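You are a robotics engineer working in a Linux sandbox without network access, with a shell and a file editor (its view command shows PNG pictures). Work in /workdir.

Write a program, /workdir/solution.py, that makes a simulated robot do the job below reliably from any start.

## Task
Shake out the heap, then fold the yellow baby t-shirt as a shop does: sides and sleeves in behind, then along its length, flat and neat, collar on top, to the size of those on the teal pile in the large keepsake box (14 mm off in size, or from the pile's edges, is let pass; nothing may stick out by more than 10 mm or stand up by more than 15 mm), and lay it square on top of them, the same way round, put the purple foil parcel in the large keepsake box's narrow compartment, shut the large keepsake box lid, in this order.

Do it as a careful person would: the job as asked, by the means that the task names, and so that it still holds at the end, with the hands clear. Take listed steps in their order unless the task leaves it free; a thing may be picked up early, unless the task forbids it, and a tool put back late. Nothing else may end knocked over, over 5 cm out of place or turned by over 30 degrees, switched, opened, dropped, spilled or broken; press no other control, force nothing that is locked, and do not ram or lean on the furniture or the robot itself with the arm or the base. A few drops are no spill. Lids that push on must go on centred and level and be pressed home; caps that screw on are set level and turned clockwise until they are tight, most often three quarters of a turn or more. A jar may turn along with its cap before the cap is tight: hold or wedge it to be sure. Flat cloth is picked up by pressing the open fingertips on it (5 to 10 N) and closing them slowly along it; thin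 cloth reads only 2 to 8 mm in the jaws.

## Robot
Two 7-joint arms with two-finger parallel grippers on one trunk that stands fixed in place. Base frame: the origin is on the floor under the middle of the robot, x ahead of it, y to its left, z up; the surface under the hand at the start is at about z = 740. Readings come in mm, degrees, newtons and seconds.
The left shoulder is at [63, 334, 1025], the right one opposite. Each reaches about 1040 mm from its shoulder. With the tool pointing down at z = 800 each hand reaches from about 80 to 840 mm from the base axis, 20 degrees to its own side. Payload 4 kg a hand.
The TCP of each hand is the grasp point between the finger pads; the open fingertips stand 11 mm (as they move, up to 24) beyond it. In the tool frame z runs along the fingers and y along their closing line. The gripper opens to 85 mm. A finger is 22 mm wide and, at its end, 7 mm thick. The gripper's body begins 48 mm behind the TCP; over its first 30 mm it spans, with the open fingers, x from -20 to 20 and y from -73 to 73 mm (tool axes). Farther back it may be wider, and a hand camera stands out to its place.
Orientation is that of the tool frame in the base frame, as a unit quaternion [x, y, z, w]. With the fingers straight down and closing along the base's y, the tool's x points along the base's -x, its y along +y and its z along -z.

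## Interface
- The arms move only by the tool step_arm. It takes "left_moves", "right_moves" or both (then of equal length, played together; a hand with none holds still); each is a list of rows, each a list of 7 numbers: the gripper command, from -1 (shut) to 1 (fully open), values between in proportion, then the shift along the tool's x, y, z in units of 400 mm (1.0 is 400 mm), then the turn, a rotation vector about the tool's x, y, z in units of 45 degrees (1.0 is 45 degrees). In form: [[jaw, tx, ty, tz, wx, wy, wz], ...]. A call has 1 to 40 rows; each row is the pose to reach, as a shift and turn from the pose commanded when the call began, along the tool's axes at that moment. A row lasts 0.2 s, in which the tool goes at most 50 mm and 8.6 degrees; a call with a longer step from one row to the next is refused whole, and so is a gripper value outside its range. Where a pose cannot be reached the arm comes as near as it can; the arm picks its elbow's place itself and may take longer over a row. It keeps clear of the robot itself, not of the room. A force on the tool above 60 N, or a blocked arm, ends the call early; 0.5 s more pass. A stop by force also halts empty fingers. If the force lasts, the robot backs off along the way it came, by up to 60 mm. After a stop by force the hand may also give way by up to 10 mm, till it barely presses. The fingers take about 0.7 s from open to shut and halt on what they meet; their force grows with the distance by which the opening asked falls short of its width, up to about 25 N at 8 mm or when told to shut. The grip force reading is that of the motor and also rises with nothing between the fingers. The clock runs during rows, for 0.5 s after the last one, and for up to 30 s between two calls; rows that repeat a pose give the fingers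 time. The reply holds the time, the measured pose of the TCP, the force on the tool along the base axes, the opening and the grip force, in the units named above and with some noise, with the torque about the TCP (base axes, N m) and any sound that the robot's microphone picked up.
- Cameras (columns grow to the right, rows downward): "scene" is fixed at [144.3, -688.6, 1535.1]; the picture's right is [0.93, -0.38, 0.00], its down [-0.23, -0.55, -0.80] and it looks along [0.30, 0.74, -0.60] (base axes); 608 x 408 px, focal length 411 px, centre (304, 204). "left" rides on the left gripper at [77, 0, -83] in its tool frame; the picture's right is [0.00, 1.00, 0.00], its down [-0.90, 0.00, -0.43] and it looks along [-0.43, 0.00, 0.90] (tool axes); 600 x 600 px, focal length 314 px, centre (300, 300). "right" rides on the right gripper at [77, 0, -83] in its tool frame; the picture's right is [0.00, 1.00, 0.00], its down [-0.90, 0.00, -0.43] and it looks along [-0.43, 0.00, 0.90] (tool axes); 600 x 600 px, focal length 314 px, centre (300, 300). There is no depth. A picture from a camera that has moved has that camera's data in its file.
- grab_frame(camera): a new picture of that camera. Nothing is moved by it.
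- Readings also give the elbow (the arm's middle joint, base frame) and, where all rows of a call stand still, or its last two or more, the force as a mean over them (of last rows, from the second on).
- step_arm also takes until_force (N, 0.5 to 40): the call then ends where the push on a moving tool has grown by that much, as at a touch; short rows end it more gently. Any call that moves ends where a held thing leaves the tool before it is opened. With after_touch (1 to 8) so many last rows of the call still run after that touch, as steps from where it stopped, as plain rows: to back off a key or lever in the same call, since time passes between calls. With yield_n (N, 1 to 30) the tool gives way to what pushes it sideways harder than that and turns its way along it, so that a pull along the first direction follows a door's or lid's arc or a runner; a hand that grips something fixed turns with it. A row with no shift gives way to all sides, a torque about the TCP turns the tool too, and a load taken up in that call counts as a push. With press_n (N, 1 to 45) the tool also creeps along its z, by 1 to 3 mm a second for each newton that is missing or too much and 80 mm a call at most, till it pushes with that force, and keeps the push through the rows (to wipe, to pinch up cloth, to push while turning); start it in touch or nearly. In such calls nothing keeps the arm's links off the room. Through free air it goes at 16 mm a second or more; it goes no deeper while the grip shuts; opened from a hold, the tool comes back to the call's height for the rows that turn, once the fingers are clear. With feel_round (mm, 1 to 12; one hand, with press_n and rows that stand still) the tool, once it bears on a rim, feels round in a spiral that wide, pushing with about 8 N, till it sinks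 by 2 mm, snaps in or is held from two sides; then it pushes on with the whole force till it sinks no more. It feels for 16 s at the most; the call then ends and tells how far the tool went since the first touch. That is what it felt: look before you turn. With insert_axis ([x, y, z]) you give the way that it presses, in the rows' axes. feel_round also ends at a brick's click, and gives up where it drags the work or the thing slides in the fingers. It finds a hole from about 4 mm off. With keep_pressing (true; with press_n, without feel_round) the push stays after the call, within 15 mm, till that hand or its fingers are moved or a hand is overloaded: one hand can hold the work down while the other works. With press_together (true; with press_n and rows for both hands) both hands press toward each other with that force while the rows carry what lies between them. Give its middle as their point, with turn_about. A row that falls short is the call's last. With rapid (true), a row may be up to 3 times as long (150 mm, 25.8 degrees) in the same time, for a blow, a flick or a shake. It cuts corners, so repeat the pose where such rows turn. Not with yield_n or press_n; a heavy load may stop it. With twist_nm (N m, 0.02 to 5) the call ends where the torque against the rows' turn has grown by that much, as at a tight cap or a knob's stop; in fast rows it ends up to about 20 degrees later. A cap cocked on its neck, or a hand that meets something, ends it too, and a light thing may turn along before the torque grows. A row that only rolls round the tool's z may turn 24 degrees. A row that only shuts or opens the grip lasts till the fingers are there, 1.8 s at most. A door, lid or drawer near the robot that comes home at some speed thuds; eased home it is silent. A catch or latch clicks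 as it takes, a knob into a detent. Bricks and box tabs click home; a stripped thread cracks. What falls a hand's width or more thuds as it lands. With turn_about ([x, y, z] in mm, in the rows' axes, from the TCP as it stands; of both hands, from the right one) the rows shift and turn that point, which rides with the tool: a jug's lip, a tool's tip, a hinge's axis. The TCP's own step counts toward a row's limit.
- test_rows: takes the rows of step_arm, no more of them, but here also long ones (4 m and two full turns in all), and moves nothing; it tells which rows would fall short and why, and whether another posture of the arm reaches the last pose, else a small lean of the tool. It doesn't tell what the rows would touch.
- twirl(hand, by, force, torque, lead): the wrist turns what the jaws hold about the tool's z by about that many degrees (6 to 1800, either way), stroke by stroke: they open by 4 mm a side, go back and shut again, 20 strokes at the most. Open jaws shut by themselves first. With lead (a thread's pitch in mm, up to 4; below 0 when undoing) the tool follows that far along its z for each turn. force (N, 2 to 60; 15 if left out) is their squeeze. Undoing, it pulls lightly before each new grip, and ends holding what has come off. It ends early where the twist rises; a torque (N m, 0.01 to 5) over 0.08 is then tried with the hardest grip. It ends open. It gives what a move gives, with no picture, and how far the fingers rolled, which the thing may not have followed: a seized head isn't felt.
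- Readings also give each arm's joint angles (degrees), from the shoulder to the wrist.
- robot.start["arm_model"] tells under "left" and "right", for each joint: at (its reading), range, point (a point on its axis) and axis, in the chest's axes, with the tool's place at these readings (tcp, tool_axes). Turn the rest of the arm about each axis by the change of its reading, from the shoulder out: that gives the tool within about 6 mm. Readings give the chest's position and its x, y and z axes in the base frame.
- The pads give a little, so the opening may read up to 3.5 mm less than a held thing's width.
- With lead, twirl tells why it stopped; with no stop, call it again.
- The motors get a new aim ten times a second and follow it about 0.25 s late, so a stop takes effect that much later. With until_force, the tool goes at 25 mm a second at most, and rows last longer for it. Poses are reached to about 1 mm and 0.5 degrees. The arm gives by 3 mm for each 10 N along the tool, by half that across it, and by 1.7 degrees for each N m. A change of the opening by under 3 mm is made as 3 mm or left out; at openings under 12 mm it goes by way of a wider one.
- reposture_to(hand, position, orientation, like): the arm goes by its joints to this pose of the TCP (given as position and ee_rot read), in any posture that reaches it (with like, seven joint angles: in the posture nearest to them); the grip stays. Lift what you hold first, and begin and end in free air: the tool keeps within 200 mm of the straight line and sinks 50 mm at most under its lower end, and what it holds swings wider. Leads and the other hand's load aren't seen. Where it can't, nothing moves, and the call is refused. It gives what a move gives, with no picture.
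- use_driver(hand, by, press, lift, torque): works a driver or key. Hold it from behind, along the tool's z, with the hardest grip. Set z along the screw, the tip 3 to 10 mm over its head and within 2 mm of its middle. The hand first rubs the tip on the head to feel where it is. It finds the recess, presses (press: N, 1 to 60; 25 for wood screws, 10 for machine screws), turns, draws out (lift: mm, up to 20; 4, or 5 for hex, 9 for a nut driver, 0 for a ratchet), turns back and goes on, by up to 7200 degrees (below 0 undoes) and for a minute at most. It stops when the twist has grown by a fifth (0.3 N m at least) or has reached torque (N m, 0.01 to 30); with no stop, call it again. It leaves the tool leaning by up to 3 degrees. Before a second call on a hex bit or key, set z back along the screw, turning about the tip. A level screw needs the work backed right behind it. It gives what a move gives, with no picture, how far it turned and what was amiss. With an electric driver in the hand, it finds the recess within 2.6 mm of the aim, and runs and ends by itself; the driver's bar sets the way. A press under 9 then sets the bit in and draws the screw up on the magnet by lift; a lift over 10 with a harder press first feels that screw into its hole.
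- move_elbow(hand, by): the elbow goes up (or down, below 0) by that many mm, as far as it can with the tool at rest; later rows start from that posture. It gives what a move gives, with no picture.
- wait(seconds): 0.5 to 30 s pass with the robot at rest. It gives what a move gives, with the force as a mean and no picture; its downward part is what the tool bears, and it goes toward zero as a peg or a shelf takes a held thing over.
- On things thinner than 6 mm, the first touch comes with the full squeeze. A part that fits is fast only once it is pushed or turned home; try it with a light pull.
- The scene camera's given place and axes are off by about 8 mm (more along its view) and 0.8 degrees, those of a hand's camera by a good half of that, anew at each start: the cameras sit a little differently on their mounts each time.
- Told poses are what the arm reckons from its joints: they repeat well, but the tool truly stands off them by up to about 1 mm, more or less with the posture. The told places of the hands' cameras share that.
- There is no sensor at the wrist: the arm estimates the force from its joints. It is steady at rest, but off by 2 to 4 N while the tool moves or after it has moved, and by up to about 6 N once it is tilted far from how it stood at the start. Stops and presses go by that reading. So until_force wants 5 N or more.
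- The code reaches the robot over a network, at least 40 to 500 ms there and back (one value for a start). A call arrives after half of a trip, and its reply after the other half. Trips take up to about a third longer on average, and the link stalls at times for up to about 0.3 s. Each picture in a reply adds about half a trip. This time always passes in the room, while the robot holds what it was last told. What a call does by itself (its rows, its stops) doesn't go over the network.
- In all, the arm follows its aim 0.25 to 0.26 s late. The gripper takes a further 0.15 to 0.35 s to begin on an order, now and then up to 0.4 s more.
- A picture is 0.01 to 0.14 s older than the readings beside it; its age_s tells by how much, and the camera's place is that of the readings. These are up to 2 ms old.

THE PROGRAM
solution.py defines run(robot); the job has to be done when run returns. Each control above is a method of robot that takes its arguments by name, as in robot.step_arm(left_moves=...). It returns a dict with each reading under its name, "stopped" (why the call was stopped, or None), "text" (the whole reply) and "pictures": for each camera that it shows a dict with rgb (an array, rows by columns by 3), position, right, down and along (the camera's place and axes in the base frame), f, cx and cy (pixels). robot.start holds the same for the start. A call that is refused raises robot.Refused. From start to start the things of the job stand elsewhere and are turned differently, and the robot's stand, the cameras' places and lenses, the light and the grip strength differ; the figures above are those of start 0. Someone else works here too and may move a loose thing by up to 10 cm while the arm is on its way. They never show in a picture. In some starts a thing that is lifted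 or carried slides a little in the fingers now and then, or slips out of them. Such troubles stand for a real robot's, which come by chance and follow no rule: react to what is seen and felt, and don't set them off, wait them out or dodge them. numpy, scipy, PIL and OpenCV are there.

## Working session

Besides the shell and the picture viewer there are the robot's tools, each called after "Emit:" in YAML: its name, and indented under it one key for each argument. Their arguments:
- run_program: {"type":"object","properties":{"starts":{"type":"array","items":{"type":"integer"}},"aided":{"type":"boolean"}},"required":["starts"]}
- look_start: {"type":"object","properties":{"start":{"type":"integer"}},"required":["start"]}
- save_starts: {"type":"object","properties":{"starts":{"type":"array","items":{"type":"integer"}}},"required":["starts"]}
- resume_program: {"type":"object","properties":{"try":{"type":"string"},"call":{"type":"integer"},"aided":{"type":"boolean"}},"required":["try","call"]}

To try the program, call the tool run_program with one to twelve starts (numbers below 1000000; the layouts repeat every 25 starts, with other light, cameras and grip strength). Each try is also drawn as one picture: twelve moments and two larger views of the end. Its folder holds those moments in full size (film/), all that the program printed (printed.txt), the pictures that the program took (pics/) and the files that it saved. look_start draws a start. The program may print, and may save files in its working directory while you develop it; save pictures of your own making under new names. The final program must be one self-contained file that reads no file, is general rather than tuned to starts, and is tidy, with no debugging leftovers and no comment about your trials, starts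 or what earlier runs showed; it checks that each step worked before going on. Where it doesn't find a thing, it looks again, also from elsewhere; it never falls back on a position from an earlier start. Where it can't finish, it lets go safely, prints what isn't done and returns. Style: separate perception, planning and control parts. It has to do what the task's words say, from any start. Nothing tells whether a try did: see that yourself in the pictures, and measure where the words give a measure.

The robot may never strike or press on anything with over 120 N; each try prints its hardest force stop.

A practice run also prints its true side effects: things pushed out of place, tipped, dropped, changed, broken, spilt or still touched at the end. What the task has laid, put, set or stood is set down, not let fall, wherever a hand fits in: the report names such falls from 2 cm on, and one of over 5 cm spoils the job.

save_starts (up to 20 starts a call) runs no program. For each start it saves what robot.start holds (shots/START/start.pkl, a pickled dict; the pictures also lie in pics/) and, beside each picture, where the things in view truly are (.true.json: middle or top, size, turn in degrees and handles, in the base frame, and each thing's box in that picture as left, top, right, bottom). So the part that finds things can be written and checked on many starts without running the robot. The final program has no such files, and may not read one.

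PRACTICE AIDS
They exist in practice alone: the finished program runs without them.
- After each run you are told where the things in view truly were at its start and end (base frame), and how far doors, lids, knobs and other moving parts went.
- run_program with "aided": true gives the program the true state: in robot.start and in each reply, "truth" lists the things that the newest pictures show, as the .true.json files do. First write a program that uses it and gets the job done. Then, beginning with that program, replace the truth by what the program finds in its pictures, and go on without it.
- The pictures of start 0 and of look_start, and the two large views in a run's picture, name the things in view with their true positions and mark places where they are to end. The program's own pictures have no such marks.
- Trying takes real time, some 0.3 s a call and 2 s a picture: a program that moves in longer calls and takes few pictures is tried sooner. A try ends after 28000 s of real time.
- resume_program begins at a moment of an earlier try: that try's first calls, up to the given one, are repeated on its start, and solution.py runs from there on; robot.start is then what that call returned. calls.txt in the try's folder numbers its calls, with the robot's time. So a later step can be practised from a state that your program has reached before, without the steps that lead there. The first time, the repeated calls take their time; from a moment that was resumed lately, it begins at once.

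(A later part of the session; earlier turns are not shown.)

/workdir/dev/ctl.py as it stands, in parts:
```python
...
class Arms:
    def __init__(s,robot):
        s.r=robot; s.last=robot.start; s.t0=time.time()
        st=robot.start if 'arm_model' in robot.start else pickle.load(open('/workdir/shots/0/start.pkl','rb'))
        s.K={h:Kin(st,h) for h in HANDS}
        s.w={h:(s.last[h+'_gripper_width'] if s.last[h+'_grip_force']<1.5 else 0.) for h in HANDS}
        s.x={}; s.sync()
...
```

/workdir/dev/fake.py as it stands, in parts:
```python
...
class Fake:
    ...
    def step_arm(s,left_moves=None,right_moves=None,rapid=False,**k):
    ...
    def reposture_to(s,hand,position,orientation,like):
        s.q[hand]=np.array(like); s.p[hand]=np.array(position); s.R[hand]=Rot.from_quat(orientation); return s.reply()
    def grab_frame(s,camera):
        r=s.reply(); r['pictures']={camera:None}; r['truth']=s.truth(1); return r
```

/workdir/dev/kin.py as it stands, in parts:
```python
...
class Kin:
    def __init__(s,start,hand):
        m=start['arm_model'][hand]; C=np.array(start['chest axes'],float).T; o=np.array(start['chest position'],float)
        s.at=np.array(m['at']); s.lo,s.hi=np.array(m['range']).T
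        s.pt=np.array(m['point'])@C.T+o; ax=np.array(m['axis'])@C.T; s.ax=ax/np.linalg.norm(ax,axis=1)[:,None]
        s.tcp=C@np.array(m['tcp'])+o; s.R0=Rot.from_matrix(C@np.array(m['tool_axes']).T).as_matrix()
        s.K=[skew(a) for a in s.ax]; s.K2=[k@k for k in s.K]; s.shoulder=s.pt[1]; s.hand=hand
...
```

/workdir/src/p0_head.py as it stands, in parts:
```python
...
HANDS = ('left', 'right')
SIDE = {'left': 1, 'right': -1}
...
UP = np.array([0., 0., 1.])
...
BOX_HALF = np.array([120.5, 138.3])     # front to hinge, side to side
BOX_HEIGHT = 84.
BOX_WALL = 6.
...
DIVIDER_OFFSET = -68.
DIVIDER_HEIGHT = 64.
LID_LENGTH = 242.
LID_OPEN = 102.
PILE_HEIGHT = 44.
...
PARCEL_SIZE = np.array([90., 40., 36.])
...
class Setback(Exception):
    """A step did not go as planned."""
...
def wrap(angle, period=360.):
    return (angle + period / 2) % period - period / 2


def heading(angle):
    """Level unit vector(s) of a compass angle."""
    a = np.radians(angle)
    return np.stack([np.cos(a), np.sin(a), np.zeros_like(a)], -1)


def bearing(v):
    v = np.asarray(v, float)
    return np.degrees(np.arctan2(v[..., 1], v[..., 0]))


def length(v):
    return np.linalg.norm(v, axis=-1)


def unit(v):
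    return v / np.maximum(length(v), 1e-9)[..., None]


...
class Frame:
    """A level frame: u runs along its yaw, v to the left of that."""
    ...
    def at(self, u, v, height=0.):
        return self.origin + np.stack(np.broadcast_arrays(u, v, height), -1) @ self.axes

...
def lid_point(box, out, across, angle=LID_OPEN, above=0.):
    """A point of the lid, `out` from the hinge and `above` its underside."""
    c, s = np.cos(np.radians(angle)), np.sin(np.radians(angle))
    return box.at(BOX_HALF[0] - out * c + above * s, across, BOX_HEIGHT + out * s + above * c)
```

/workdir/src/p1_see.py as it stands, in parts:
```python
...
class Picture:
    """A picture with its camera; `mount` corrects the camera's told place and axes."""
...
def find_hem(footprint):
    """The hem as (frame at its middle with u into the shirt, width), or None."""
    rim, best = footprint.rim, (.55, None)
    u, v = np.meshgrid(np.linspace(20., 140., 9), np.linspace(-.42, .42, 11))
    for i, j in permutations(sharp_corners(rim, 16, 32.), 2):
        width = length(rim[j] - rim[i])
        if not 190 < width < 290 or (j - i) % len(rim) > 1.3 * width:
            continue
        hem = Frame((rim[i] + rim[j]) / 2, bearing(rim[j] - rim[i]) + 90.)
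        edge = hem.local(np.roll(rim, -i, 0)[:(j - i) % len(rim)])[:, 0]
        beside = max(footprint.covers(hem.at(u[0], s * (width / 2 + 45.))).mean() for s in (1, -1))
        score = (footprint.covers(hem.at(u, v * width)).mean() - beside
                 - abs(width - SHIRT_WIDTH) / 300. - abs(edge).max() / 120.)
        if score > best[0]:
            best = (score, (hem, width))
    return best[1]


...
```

View /workdir/view/a.png

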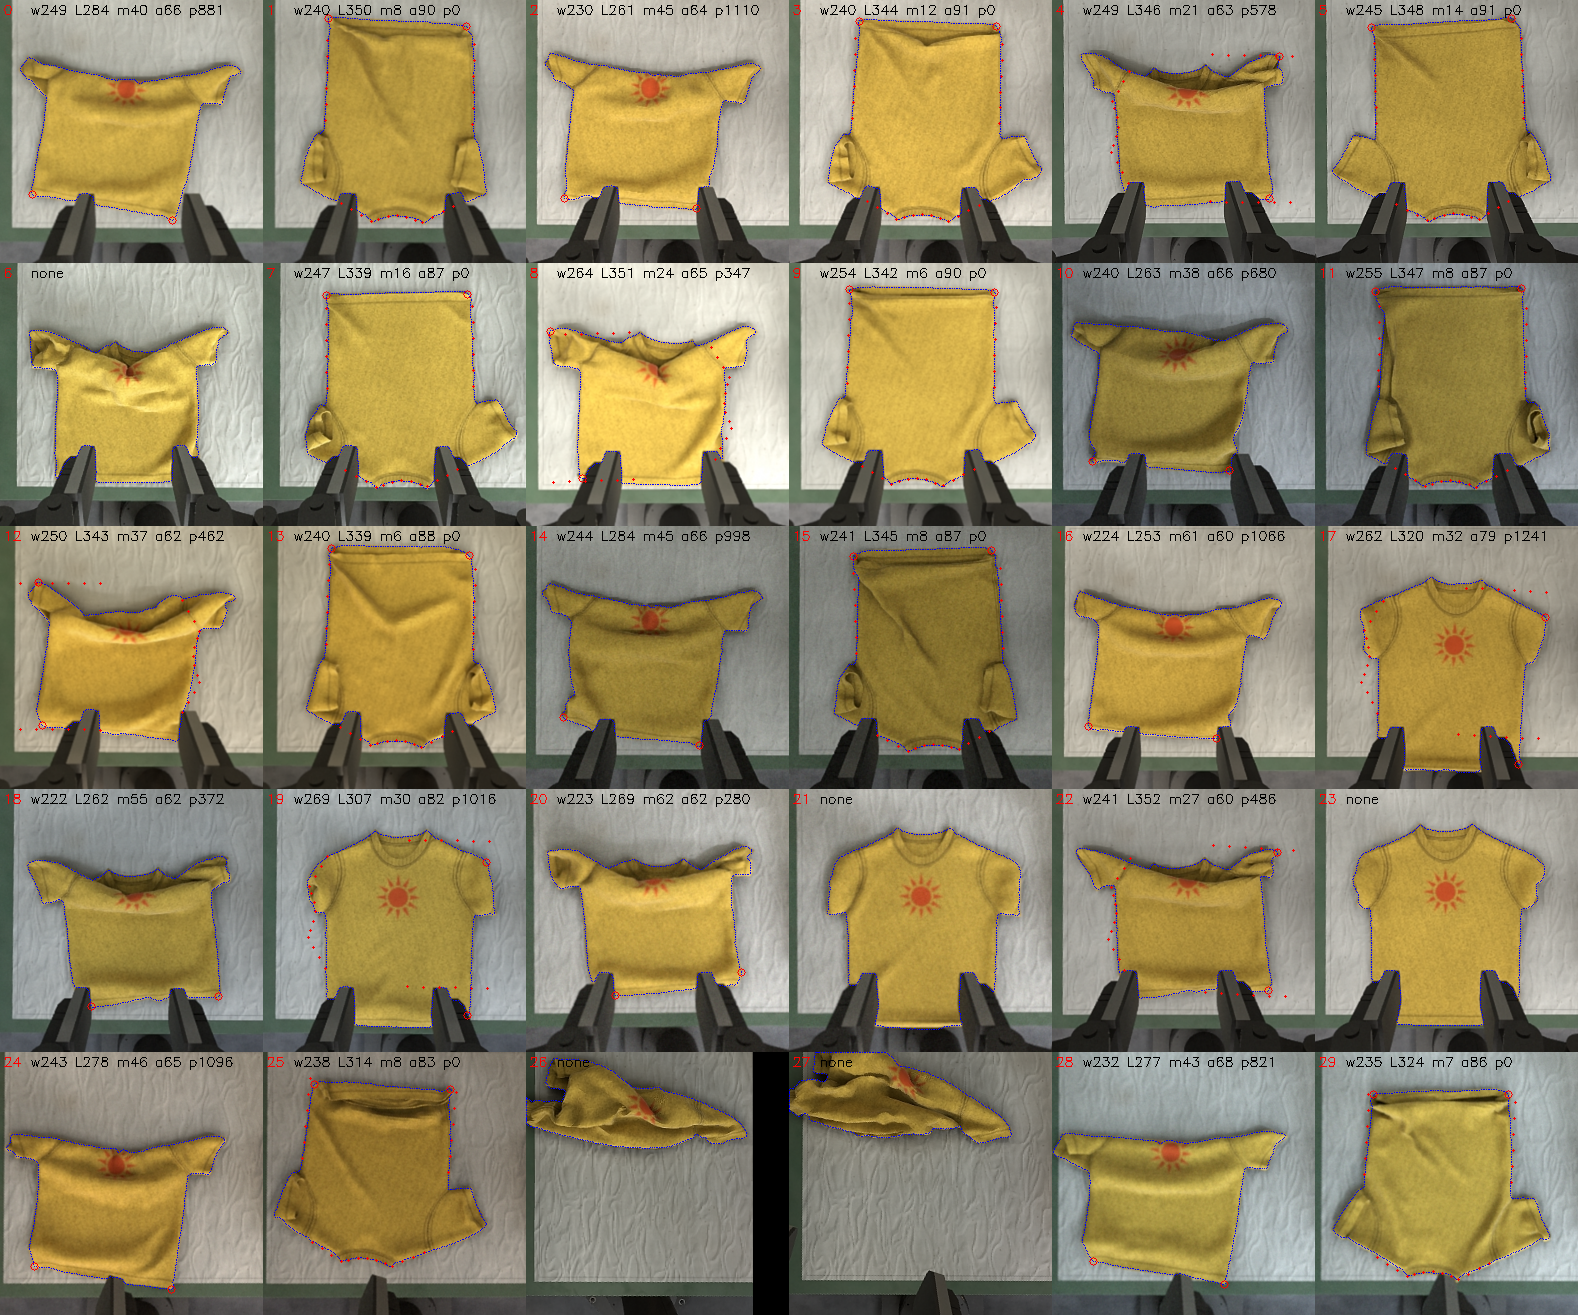

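```bash
cd /workdir/src; sed -i 's/rim, best = footprint.rim, (.55, None)/rim, best = footprint.rim, (.5, None)/; s/abs(edge).max() \/ 120.)/abs(edge).max() \/ 65.)/' p1_see.py
cat > p2_plan.py <<'EOF'


# ======================================================================================
# Planning
#
# A hand's pose is [x, y, z, roll, lean_x, lean_y]: the tip of the shut fingers, the compass
# angle of the camera's side (the jaws close across it), and the lean of the fingers from
# straight down, as a level vector in degrees.
# ======================================================================================

TIP = 24.                                   # from the TCP to the tip of the shut fingers
CAMERA = np.array([77., 0., -83. - TIP])    # from that tip, in the tool's axes
WIDE_OPEN = 85.


def pose(point, roll, lean=0., toward=None):
    return np.r_[point, roll, lean * heading(roll if toward is None else toward)[:2]]


def shifted(hand_pose, by):
    return hand_pose + np.r_[by, 0., 0., 0.]


def tool_axes(poses):
    """The tool's x, y and z as the columns of a matrix, for each pose."""
    flat = np.reshape(poses, (-1, 6))
    tilt = Rotation.from_rotvec(np.c_[flat[:, 5], -flat[:, 4], np.zeros(len(flat))], degrees=True)
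    x = heading(flat[:, 3])
    upright = np.stack([x, np.cross(x, UP), np.broadcast_to(-UP, x.shape)], -1)
    return (tilt.as_matrix() @ upright).reshape(np.shape(poses)[:-1] + (3, 3))


def finger_reach(opening):
    """How far the fingertips stand beyond the TCP."""
    return TIP - 13. * (opening / WIDE_OPEN) ** 2.6


def row_count(a, b, pace=45., turn=7.8):
    """How many rows it takes from one pose to another."""
    lean = length(b[4:] - a[4:])
    return int(np.ceil(max(1., (length(b[:3] - a[:3]) + .42 * lean) / pace, np.hypot(b[3] - a[3], lean) / turn)))


class Arm:
    """One arm with its elbow up: where its links lie and how near its limits are."""

    def __init__(self, start, hand):
        model = start['arm_model'][hand]
        joints = np.array(model['point'], float)
        self.hand = hand
        self.shoulder = np.array(start['chest position']) + joints[1] @ np.array(start['chest axes'])
        self.upper, self.fore = length(joints[3] - joints[1]), length(joints[5] - joints[3])
        self.hand_length = length(np.array(model['tcp']) - joints[5]) + TIP

    def links(self, poses, axes):
        wrist = poses[..., :3] - self.hand_length * axes[..., 2]
        span = length(wrist - self.shoulder)[..., None]
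        along = (wrist - self.shoulder) / span
        out = np.minimum((self.upper ** 2 - self.fore ** 2 + span ** 2) / (2 * span), self.upper)
        rise = np.sqrt(np.maximum(self.upper ** 2 - out ** 2, 0.))
        return self.shoulder + out * along + rise * unit(UP - along * along[..., 2:]), wrist

    def margin(self, elbow, wrist, axes):
        """The distance from the nearest limit of reach or joint, in mm or their like."""
        span = length(wrist - self.shoulder)
        forearm = unit(wrist - elbow)
        bend = np.degrees(np.arccos(np.clip(np.sum(forearm * axes[..., 2], -1), -1., 1.)))
        hinge = np.cross(forearm, axes[..., 2])
        twist = np.degrees(np.arctan2(np.sum(hinge * axes[..., 0], -1), -np.sum(hinge * axes[..., 1], -1)))
        return np.min([self.upper + self.fore - 8. - span, span - 260., 3. * (117. - bend),
                       2. * (172. - abs(twist)) + 4. * np.maximum(25. - bend, 0.) ** 2], 0)

    def spheres(self, poses, axes, elbow, wrist, opening):
        """Centres and radii of spheres that hold fingers (the first four), hand and arm."""
        w = opening / 2
        paired = [(0., w + 2., -13., 9.), (0., w + 6., -33., 11.), (0., w + 15., -56., 16.),
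                  (0., .6 * w + 24., -88., 22.), (52., 24., -205., 24.)]
        hand = np.array([(x, s * y, z, r) for x, y, z, r in paired for s in (1, -1)] +
                        [(*CAMERA, 26.), (0., 0., -125., 42.)] + [(0., 0., z, 46.) for z in (-175., -228., -280.)])
        arm = [wrist + f * (elbow - wrist) for f in (0., .2, .4, .7, 1.)] + [(elbow + self.shoulder) / 2]
        centres = poses[..., None, :3] + hand[:, :3] @ np.swapaxes(axes, -1, -2)
        return np.concatenate([centres, np.stack(arm, -2)], -2), np.r_[hand[:, 3], np.full(len(arm), 47.)]

    def facing(self, hand_pose):
        """The compass angle from the shoulder to the wrist."""
        return bearing(self.links(hand_pose, tool_axes(hand_pose))[1] - self.shoulder)

    def unwound(self, hand_pose):
        """The same pose, with its roll counted from the middle of the last joint's range."""
        facing = self.facing(hand_pose)
        return np.r_[hand_pose[:3], facing + wrap(hand_pose[3] - facing), hand_pose[4:]]

    def elbow_up_joints(self, hand_pose):
        """Roughly the joint angles of a pose that leans along the arm."""
        axes = tool_axes(hand_pose)
        elbow, wrist = self.links(hand_pose, axes)
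        tilts = np.degrees(np.arccos([unit(elbow - self.shoulder)[2], unit(wrist - elbow)[2], axes[2, 2]]))
        sign, facing = -SIDE[self.hand], self.facing(hand_pose)
        return [sign * facing, tilts[0], 0., tilts[1] - tilts[0], 0., tilts[2] - tilts[1],
                sign * wrap(hand_pose[3] - facing)]


class Room:
    """What the arms must keep clear of: the table and some blocks."""

    def __init__(self, table, box=None, parcel=None, hollow=False, lid=True):
        self.table, self.blocks = table, []
        if box is not None and hollow:
            a, b, t = *BOX_HALF, BOX_WALL / 2
            for s in (1, -1):
                self.add(box, (s * (a - t), 0.), (t, b), BOX_HEIGHT)
                self.add(box, (0., s * (b - t)), (a, t), BOX_HEIGHT)
            self.add(box, (0., DIVIDER_OFFSET), (a, 2.), DIVIDER_HEIGHT)
        elif box is not None:
            self.add(box, (0., 0.), BOX_HALF, BOX_HEIGHT + (0. if lid else LID_THICKNESS))
        if box is not None and lid:
            middle = lid_point(box, LID_LENGTH / 2 + 4., 0., above=30.)
            axes = unit(np.array([lid_point(box, 1., 0.), lid_point(box, 0., 1.), lid_point(box, 0., 0., above=1.)])
                        - lid_point(box, 0., 0.))
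            self.blocks.append((middle, axes, np.array([LID_LENGTH / 2 + 6., BOX_HALF[1], 30.])))
        if parcel is not None:
            self.add(parcel, (0., 0.), PARCEL_SIZE[:2] / 2, PARCEL_SIZE[2])

    def add(self, frame, middle, half, height):
        self.blocks.append((frame.at(*middle, height / 2), frame.axes, np.r_[half, height / 2]))

    def distance(self, points):
        nearest = np.full(points.shape[:-1], 500.)
        for middle, axes, half in self.blocks:
            out = abs((points - middle) @ axes.T) - half
            nearest = np.minimum(nearest, length(np.maximum(out, 0.)) + np.minimum(out.max(-1), 0.))
        return nearest

    def clearance(self, centres, radii):
        over_table = (centres[..., 4:, 2] - radii[4:]).min(-1) - self.table + 10.
        return np.minimum((self.distance(centres) - radii).min(-1), over_table)


class Planner:
    """Chooses hand poses and paths that are within reach and clear of the room and each other."""
    WANTED = 22.

    def __init__(self, start, room):
        self.arms = {hand: Arm(start, hand) for hand in HANDS}
        self.room = room

    def body(self, hand, poses, opening):
        """An arm's leeway from its limits and from the room, and its spheres."""
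        arm, axes = self.arms[hand], tool_axes(poses)
        elbow, wrist = arm.links(poses, axes)
        centres, radii = arm.spheres(poses, axes, elbow, wrist, opening)
        return arm.margin(elbow, wrist, axes), self.room.clearance(centres, radii), (centres, radii)

    @staticmethod
    def gap(one, other):
        (a, ra), (b, rb) = one, other
        squares = (a * a).sum(-1)[..., :, None] + (b * b).sum(-1)[..., None, :] - 2 * a @ np.swapaxes(b, -1, -2)
        return (np.sqrt(np.maximum(squares, 0.)) - ra[:, None] - rb).min((-1, -2))

    def trouble(self, leeway):
        return (np.maximum(self.WANTED - leeway, 0.) / 7.) ** 2

    def choose(self, options, opening):
        """The cheapest option for each hand.

        options: hand -> (poses, costs), where each option is a run of poses that must all be
        feasible.  Returns hand -> run, and the cost.
        """
        best = {}
        for hand, (runs, costs) in options.items():
            reach, clear, (centres, radii) = self.body(hand, runs, opening)
            costs = costs + (self.trouble(reach) + self.trouble(clear)).max(1)
            keep = np.argsort(costs)[:45]
            best[hand] = runs[keep], costs[keep], centres[keep], radii
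        if len(best) == 1:
            (hand, (runs, costs, _, _)), = best.items()
            return {hand: runs[0]}, costs[0]
        (left, left_costs, a, ra), (right, right_costs, b, rb) = best['left'], best['right']
        total = left_costs[:, None] + right_costs + self.trouble(self.gap((a[:, None], ra), (b[None], rb))).max(-1)
        i, j = np.unravel_index(total.argmin(), total.shape)
        return {'left': left[i], 'right': right[j]}, total[i, j]

    def grip_options(self, hand, points, rolls, play=30., lean_most=50.):
        """Poses over the points, near one of the rolls, leaning only about the jaws' closing line."""
        runs, costs = [], []
        for (rank, roll), off, lean in product(enumerate(rolls), np.arange(-play, play + 1., 10.),
                                               np.arange(-lean_most, lean_most + 1., 5.)):
            first = self.arms[hand].unwound(pose(points[0], roll + off, lean))
            runs.append([np.r_[p, first[3:]] for p in points])
            costs.append(.3 * rank + (off / 18.) ** 2 + (lean / 22.) ** 2)
        return np.array(runs), np.array(costs)

    def viewpoint(self, hand, target, distance, sight=-UP, roll=None):
        """A pose whose camera sees the target from that far off, as nearly along `sight` as may be."""
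        grid = np.array(list(product(np.arange(-90., 91., 15.), *[np.arange(-40., 41., 8.)] * 2)))
        poses = np.c_[np.zeros((len(grid), 3)), grid]
        poses[:, 3] += bearing(target - self.arms[hand].shoulder) if roll is None else roll
        axes = tool_axes(poses)
        rays = axes @ np.array([-np.sin(np.radians(8.)), 0., np.cos(np.radians(8.))])
        poses[:, :3] = target - distance * rays - axes @ CAMERA
        off = np.degrees(np.arccos(np.clip(rays @ unit(sight), -1., 1.)))
        costs = (off / 8.) ** 2 + (grid[:, 0] / (70. if roll is None else 20.)) ** 2
        return self.arms[hand].unwound(self.choose({hand: (poses[:, None], costs)}, WIDE_OPEN)[0][hand][0])

    def ease(self, ways, slack, openings, lowest=-np.inf):
        """Bend both hands' ways, each entry by about its slack at the most, till they run free.

        ways, slack: arrays (hand, waypoint, 6).  Returns the new ways and by how much they still
        fall short of being free.
        """
        steps = [max(row_count(way[k], way[k + 1], 40., 10.) for way in ways) for k in range(ways.shape[1] - 1)]
        marks = np.concatenate([k + np.arange(n) / n for k, n in enumerate(steps)] + [[len(steps)]])
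        blend = np.maximum(1. - abs(marks[:, None] - np.arange(ways.shape[1])), 0.)
        free = slack > 0

        def bent(x):
            trial = np.repeat(ways[None], len(x), 0)
            trial[:, free] += x * slack[free]
            return trial

        def leeways(x):
            poses = blend @ bent(x)
            bodies = [self.body(hand, poses[:, i], openings[hand]) for i, hand in enumerate(HANDS)]
            return np.stack([*bodies[0][:2], *bodies[1][:2], self.gap(bodies[0][2], bodies[1][2]),
                             poses[..., 2].min(1) - lowest + self.WANTED], -1)

        def residuals(x):
            short = np.maximum(self.WANTED - leeways(x), 0.).reshape(len(x), -1)
            return np.c_[x, short / 6.]

        def slopes(x):
            values = residuals(x + np.vstack([np.zeros(len(x)), .02 * np.eye(len(x))]))
            return (values[1:] - values[0]).T / .02

        x = np.zeros(free.sum())
        leeway = leeways(x[None])[0]
        ends = np.minimum(leeway[0], leeway[-1])
        if len(x) and np.any(leeway < self.WANTED - 5.):
            x = least_squares(lambda x: residuals(x[None])[0], x, slopes, bounds=(-2.5, 2.5), max_nfev=14, ftol=.02).x
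            leeway = leeways(x[None])[0]
        return bent(x[None])[0], (np.minimum(ends - 1., 10.) - leeway).max()

    def route(self, now, goals, openings):
        """Free ways for empty hands from where they are to their goals."""
        a = np.array([now[hand] for hand in HANDS])
        b = np.array([goals.get(hand, now[hand]) for hand in HANDS])
        moves = np.array([[hand in goals] for hand in HANDS])
        lowest = min(self.room.table + 50., a[:, 2].min(), b[:, 2].min())
        best = self.ease(np.stack([a, b], 1), np.zeros((2, 2, 6)), openings, lowest)
        for lift, back in ((50., 0.), (170., 60.), (330., 0.), (200., 200.), (330., 200.)):
            if best[1] <= 0.:
                break
            vias = np.stack([a + f * (b - a) for f in (.1, .5, .9)], 1)
            vias[..., 2] = np.maximum(vias[..., 2], self.room.table + 60. + lift)
            vias[..., 0] = np.minimum(vias[..., 0], np.maximum(vias[..., 0] - back, 300.))
            vias = np.where(moves[..., None], vias, a[:, None])
            slack = np.zeros((2, 5, 6))
            slack[:, 1:4] = moves[..., None] * np.array([70., 70., 70., 25., 18., 18.])
            trial = self.ease(np.concatenate([a[:, None], vias, b[:, None]], 1), slack, openings, lowest)
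            best = min(best, trial, key=lambda t: t[1])
        return best


def plan_lane(planner, near, box, parcel):
    """The place to fold at: a frame on the table's near edge, between box and parcel."""
    room = Room(planner.room.table, box, parcel)
    shirt = [(u, s * v) for s in (1, -1) for u, v in ((50., 110.), (130., 205.), (200., 180.), (300., 190.), (400., 135.))]
    start = box.at(0., BOX_HALF[1])[1]

    def cost(lane):
        spare = room.distance(lane.at(*np.transpose(shirt), 20.))
        hem = {hand: planner.grip_options(hand, [lane.at(385., SIDE[hand] * 62.)], [lane.yaw + 90., lane.yaw - 90.], 20.)
               for hand in HANDS}
        return np.sum((np.maximum(55. - spare, 0.) / 16.) ** 2) + (lane.yaw / 8.) ** 2 + .5 * planner.choose(hem, 40.)[1]

    return min((Frame(np.array([near, start + y, room.table]), yaw)
                for y, yaw in product(np.arange(190., 331., 20.), (-8., 0., 8.))), key=cost)


def flip_arc(start, end, drop):
    """The way of a pinched edge that is turned over from one pose to another."""
    span = length((end - start)[:2])
    return [shifted(start + f * (end - start), (rise * span + f * f * drop) * UP)
            for f, rise in ((.08, .2), (.3, .39), (.55, .43), (.85, .23), (1., 0.))]


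def lid_straddle(box, across, angle, lean):
    """Tip and opening of jaws that lie loosely round the lid's free edge at that angle."""
    fingers = heading(box.yaw) * np.sin(np.radians(lean)) - UP * np.cos(np.radians(lean))
    closing = heading(box.yaw) * np.cos(np.radians(lean)) + UP * np.sin(np.radians(lean))
    corners = np.array([lid_point(box, LID_LENGTH, across, angle, above) for above in (0., LID_THICKNESS)])
    inward = unit(lid_point(box, 0., across, angle) - corners[0])
    ahead = (corners @ fingers).max() + 15.
    held = np.vstack([corners, corners + np.outer(ahead - corners @ fingers, inward) / (inward @ fingers)]) @ closing
    opening = min(np.ptp(held) + 12., WIDE_OPEN)
    middle = corners[0] + closing * ((held.max() + held.min()) / 2 - corners[0] @ closing)
    return middle + fingers * (ahead - corners[0] @ fingers + TIP - finger_reach(opening)), opening
EOF
sed -i 's/^LID_OPEN = 102./LID_THICKNESS = 20.\nLID_OPEN = 102./' p0_head.py
cat > p3_move.py <<'EOF'


# ======================================================================================
# Control
# ======================================================================================

class Hands:
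    """Drives the arms along poses and keeps track of what they were last told."""

    def __init__(self, robot, planner):
        self.robot, self.planner, self.reading = robot, planner, robot.start
        self.pose = {hand: self.measured(hand) for hand in HANDS}
        self.opening = {hand: min(self.width(hand), WIDE_OPEN) for hand in HANDS}
        self.mount = {hand: np.zeros(6) for hand in HANDS}

    def width(self, hand):
        return self.reading[hand + '_gripper_width']

    def holds_cloth(self, hand):
        return self.width(hand) > .9

    def measured(self, hand):
        axes = Rotation.from_quat(self.reading[hand + '_ee_rot']).as_matrix()
        tip = np.array(self.reading[hand + '_position']) + TIP * axes[:, 2]
        found = pose(tip, 0., np.degrees(np.arccos(np.clip(-axes[2, 2], -1., 1.))), bearing(axes[:, 2]))
        unrolled = tool_axes(found)
        found[3] = np.degrees(np.arctan2(-axes[:, 0] @ unrolled[:, 1], axes[:, 0] @ unrolled[:, 0]))
        roll = self.planner.arms[hand].facing(found) - SIDE[hand] * self.reading[hand + '_joint angles'][6]
        found[3] = roll + wrap(found[3] - roll)
        return found

    def look(self, hand):
        return Picture(self.robot.grab_frame(camera=hand)['pictures'][hand], self.mount[hand])

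    def play(self, tracks, **options):
        """Run rows of (pose, opening); returns whether a wanted touch ended them."""
        count = max(map(len, tracks.values()))
        tracks = {hand: rows + rows[-1:] * (count - len(rows)) for hand, rows in tracks.items()}
        for first in range(0, count, 40):
            batch = {hand: rows[first:first + 40] for hand, rows in tracks.items()}
            moves = {hand + '_moves': [self.row(hand, *row) for row in rows] for hand, rows in batch.items()}
            try:
                self.reading = self.robot.step_arm(**moves, **options)
            except self.robot.Refused as refusal:
                raise Setback(f'a move was refused: {refusal}') from refusal
            for hand, rows in batch.items():
                self.pose[hand], self.opening[hand] = rows[-1]
            astray = max(length(self.measured(hand)[:3] - self.pose[hand][:3]) for hand in batch) > 15.
            if self.reading['stopped'] or astray:
                self.pose.update({hand: self.measured(hand) for hand in batch})
                if 'until_force' in options and self.reading['stopped']:
                    return True
                raise Setback(f"a move ended early: {self.reading['stopped'] or 'out of reach'}")
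        return False

    def row(self, hand, goal, opening):
        here, there = tool_axes(self.pose[hand]), tool_axes(goal)
        shift = (goal[:3] - TIP * there[:, 2] - self.pose[hand][:3] + TIP * here[:, 2]) @ here
        turn = Rotation.from_matrix(here.T @ there).as_rotvec(degrees=True)
        return np.r_[np.clip(2 * opening / WIDE_OPEN - 1., -1., 1.), shift / 400., turn / 45.].tolist()

    def tracks(self, ways, pace=45., opening=None):
        """Rows through the hands' waypoints, which they pass together."""
        ways = {hand: [self.pose[hand], *way] for hand, way in ways.items()}
        tracks = {hand: [] for hand in ways}
        for k in range(min(map(len, ways.values())) - 1):
            count = max(row_count(way[k], way[k + 1], pace) for way in ways.values())
            for hand, way in ways.items():
                width = self.opening[hand] if opening is None else opening
                tracks[hand] += [(way[k] + (way[k + 1] - way[k]) * (i + 1) / count, width) for i in range(count)]
        return tracks

    def follow(self, ways, pace=45., opening=None, **options):
        return self.play(self.tracks(ways, pace, opening), **options)

    def carry(self, ways, slack=(0., 0., 0., 0., 14., 14.), pace=40.):
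        """Follow waypoints, bent by their slack as far as reach and clearance need it."""
        count = len(next(iter(ways.values())))
        given = np.array([[self.pose[hand], *ways.get(hand, [self.pose[hand]] * count)] for hand in HANDS])
        slacks = np.zeros_like(given)
        slacks[[hand in ways for hand in HANDS], 1:] = slack
        eased, short = self.planner.ease(given, slacks, self.opening)
        if short > 16.:
            raise Setback('there is no free way for the hands')
        self.follow({hand: eased[i, 1:] for i, hand in enumerate(HANDS) if hand in ways}, pace)

    def travel(self, goals, opening=None):
        """Go to the goals by a free way."""
        goals = {hand: self.planner.arms[hand].unwound(goal) for hand, goal in goals.items()}
        widths = {hand: self.opening[hand] if opening is None or hand not in goals else opening for hand in HANDS}
        ways, short = self.planner.route(self.pose, goals, widths)
        if short > 12.:
            raise Setback('there is no free way for the hands')
        self.follow({hand: ways[i, 1:] for i, hand in enumerate(HANDS) if hand in goals}, 48., opening)

    def reposture(self, hand, goal):
        arm = self.planner.arms[hand]
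        goal = arm.unwound(goal)
        axes = tool_axes(goal)
        try:
            self.reading = self.robot.reposture_to(
                hand=hand, position=(goal[:3] - TIP * axes[:, 2]).tolist(),
                orientation=Rotation.from_matrix(axes).as_quat().tolist(),
                like=[float(q) for q in arm.elbow_up_joints(goal)])
        except self.robot.Refused as refusal:
            raise Setback(f'a change of posture was refused: {refusal}') from refusal
        self.pose[hand] = self.measured(hand) if self.reading['stopped'] else goal

    def set_jaws(self, hands, opening):
        self.play({hand: [(self.pose[hand], opening)] for hand in hands})

    def wait(self, seconds):
        self.reading = self.robot.wait(seconds=seconds)

    def touch_down(self, hand, depth, force=6.):
        """Lower a hand till it touches something; returns its tip's height, or None."""
        touched = self.follow({hand: [shifted(self.pose[hand], -depth * UP)]}, 3., until_force=force)
        return self.measured(hand)[2] if touched else None

    def pinch(self, goals, opening=40., press=3.5):
        """From just above the goals, press the open fingertips on the cloth and shut them along it."""
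        def low(goal, width, above=0.):
            corner = 11. * np.sin(np.radians(length(goal[4:])))
            return shifted(goal, tool_axes(goal)[:, 2] * (TIP - finger_reach(width)) + (corner - press + above) * UP)

        tracks = self.tracks({hand: [low(goal, opening, 26.)] for hand, goal in goals.items()}, 40., opening)
        for hand, goal in goals.items():
            tracks[hand] += [(low(goal, opening, above), opening) for above in (14., 7., 3., 0., 0.)]
            tracks[hand] += [(low(goal, width), width) for width in (.68 * opening, 14., 0., 0.)]
        self.play(tracks)
        return all(self.holds_cloth(hand) for hand in goals)

    def shake(self, direction):
        """Flap what both hands hold."""
        swing = [50., 50., -50., 50., -50., 50., 0., 0.]
        self.play({hand: [(shifted(self.pose[hand], d * direction), 0.) for d in swing] for hand in HANDS}, rapid=True)

    def release(self, hands, opening, onward=np.zeros(3), rise=60.):
        """Open the jaws and draw them off the cloth, first a little along it."""
        tracks = {}
        for hand in hands:
            here = self.pose[hand]
            way = [0 * UP, .6 * onward + 3. * UP, onward + rise / 2 * UP, onward + rise * UP]
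            tracks[hand] = [(shifted(here, by), opening) for by in way]
        self.play(tracks)
EOF
```

```text
(no output)
```

```bash
cd /workdir; sed -E 's/ +/ /g' runs/008_start397/log.txt | sed -E "s/'corners': //; s/'own_corners.*//" | cut -c1-170 | head -30
```

```text
T 230.2 wall 10:02:45
[233.2|3] step 5 real 3 r[ 534.6 -297.7 854.9 10.9 -0. 0.2] e[ 0.4 -0.4 0.9] F[-1.2, 0.2, -1.1] w70.4 g0.0
[241.8|49] step 34 real 46 r[ 573.5 -289.7 829.3 11. -0.1 0.2] e[ 0.1 -0.1 0.3] F[0.0, -0.7, -1.1] w70.4 g0.0
[244.0|50] step 6 real 2 r[ 457.8 -312.3 984.1 10.9 0.2 0.1] e[ 0.1 -0.2 0.1] F[-0.1, 0.1, -1.3] w70.4 g0.0
 shirt {'centre': [511.0, -300.0, 797.0], [[439.0, -244.0, 804.0], [453.0, -384.0, 797.0], [605.0, -346.0, 789.0], [599.0, -207.0, 793.0]], 'top_z': 818.0, 
[247.9|62] step 11 real 9 r[ 464.9 -310.5 788.4 10.9 -0.1 -0. ] e[-0.7 0.1 3.4] F[-0.9, -0.5, 7.8] w50.8 g0.7
[251.0|86] step 11 real 24 r[ 465.1 -310.4 788.5 10.9 0. 0. ] e[-0.4 0.2 3.5] F[-0.4, -0.4, 7.2] w50.4 g0.8
[253.2|97] step 6 real 11 r[ 457.6 -311.6 985.4 10.9 0.2 0.3] e[-0.1 0.6 1.4] F[0.0, 0.4, -0.5] w50.4 g0.2
 shirt {'centre': [509.0, -300.0, 797.0], [[436.0, -244.0, 803.0], [451.0, -385.0, 795.0], [601.0, -347.0, 788.0], [597.0, -207.0, 793.0]], 'top_z': 817.0, 
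```

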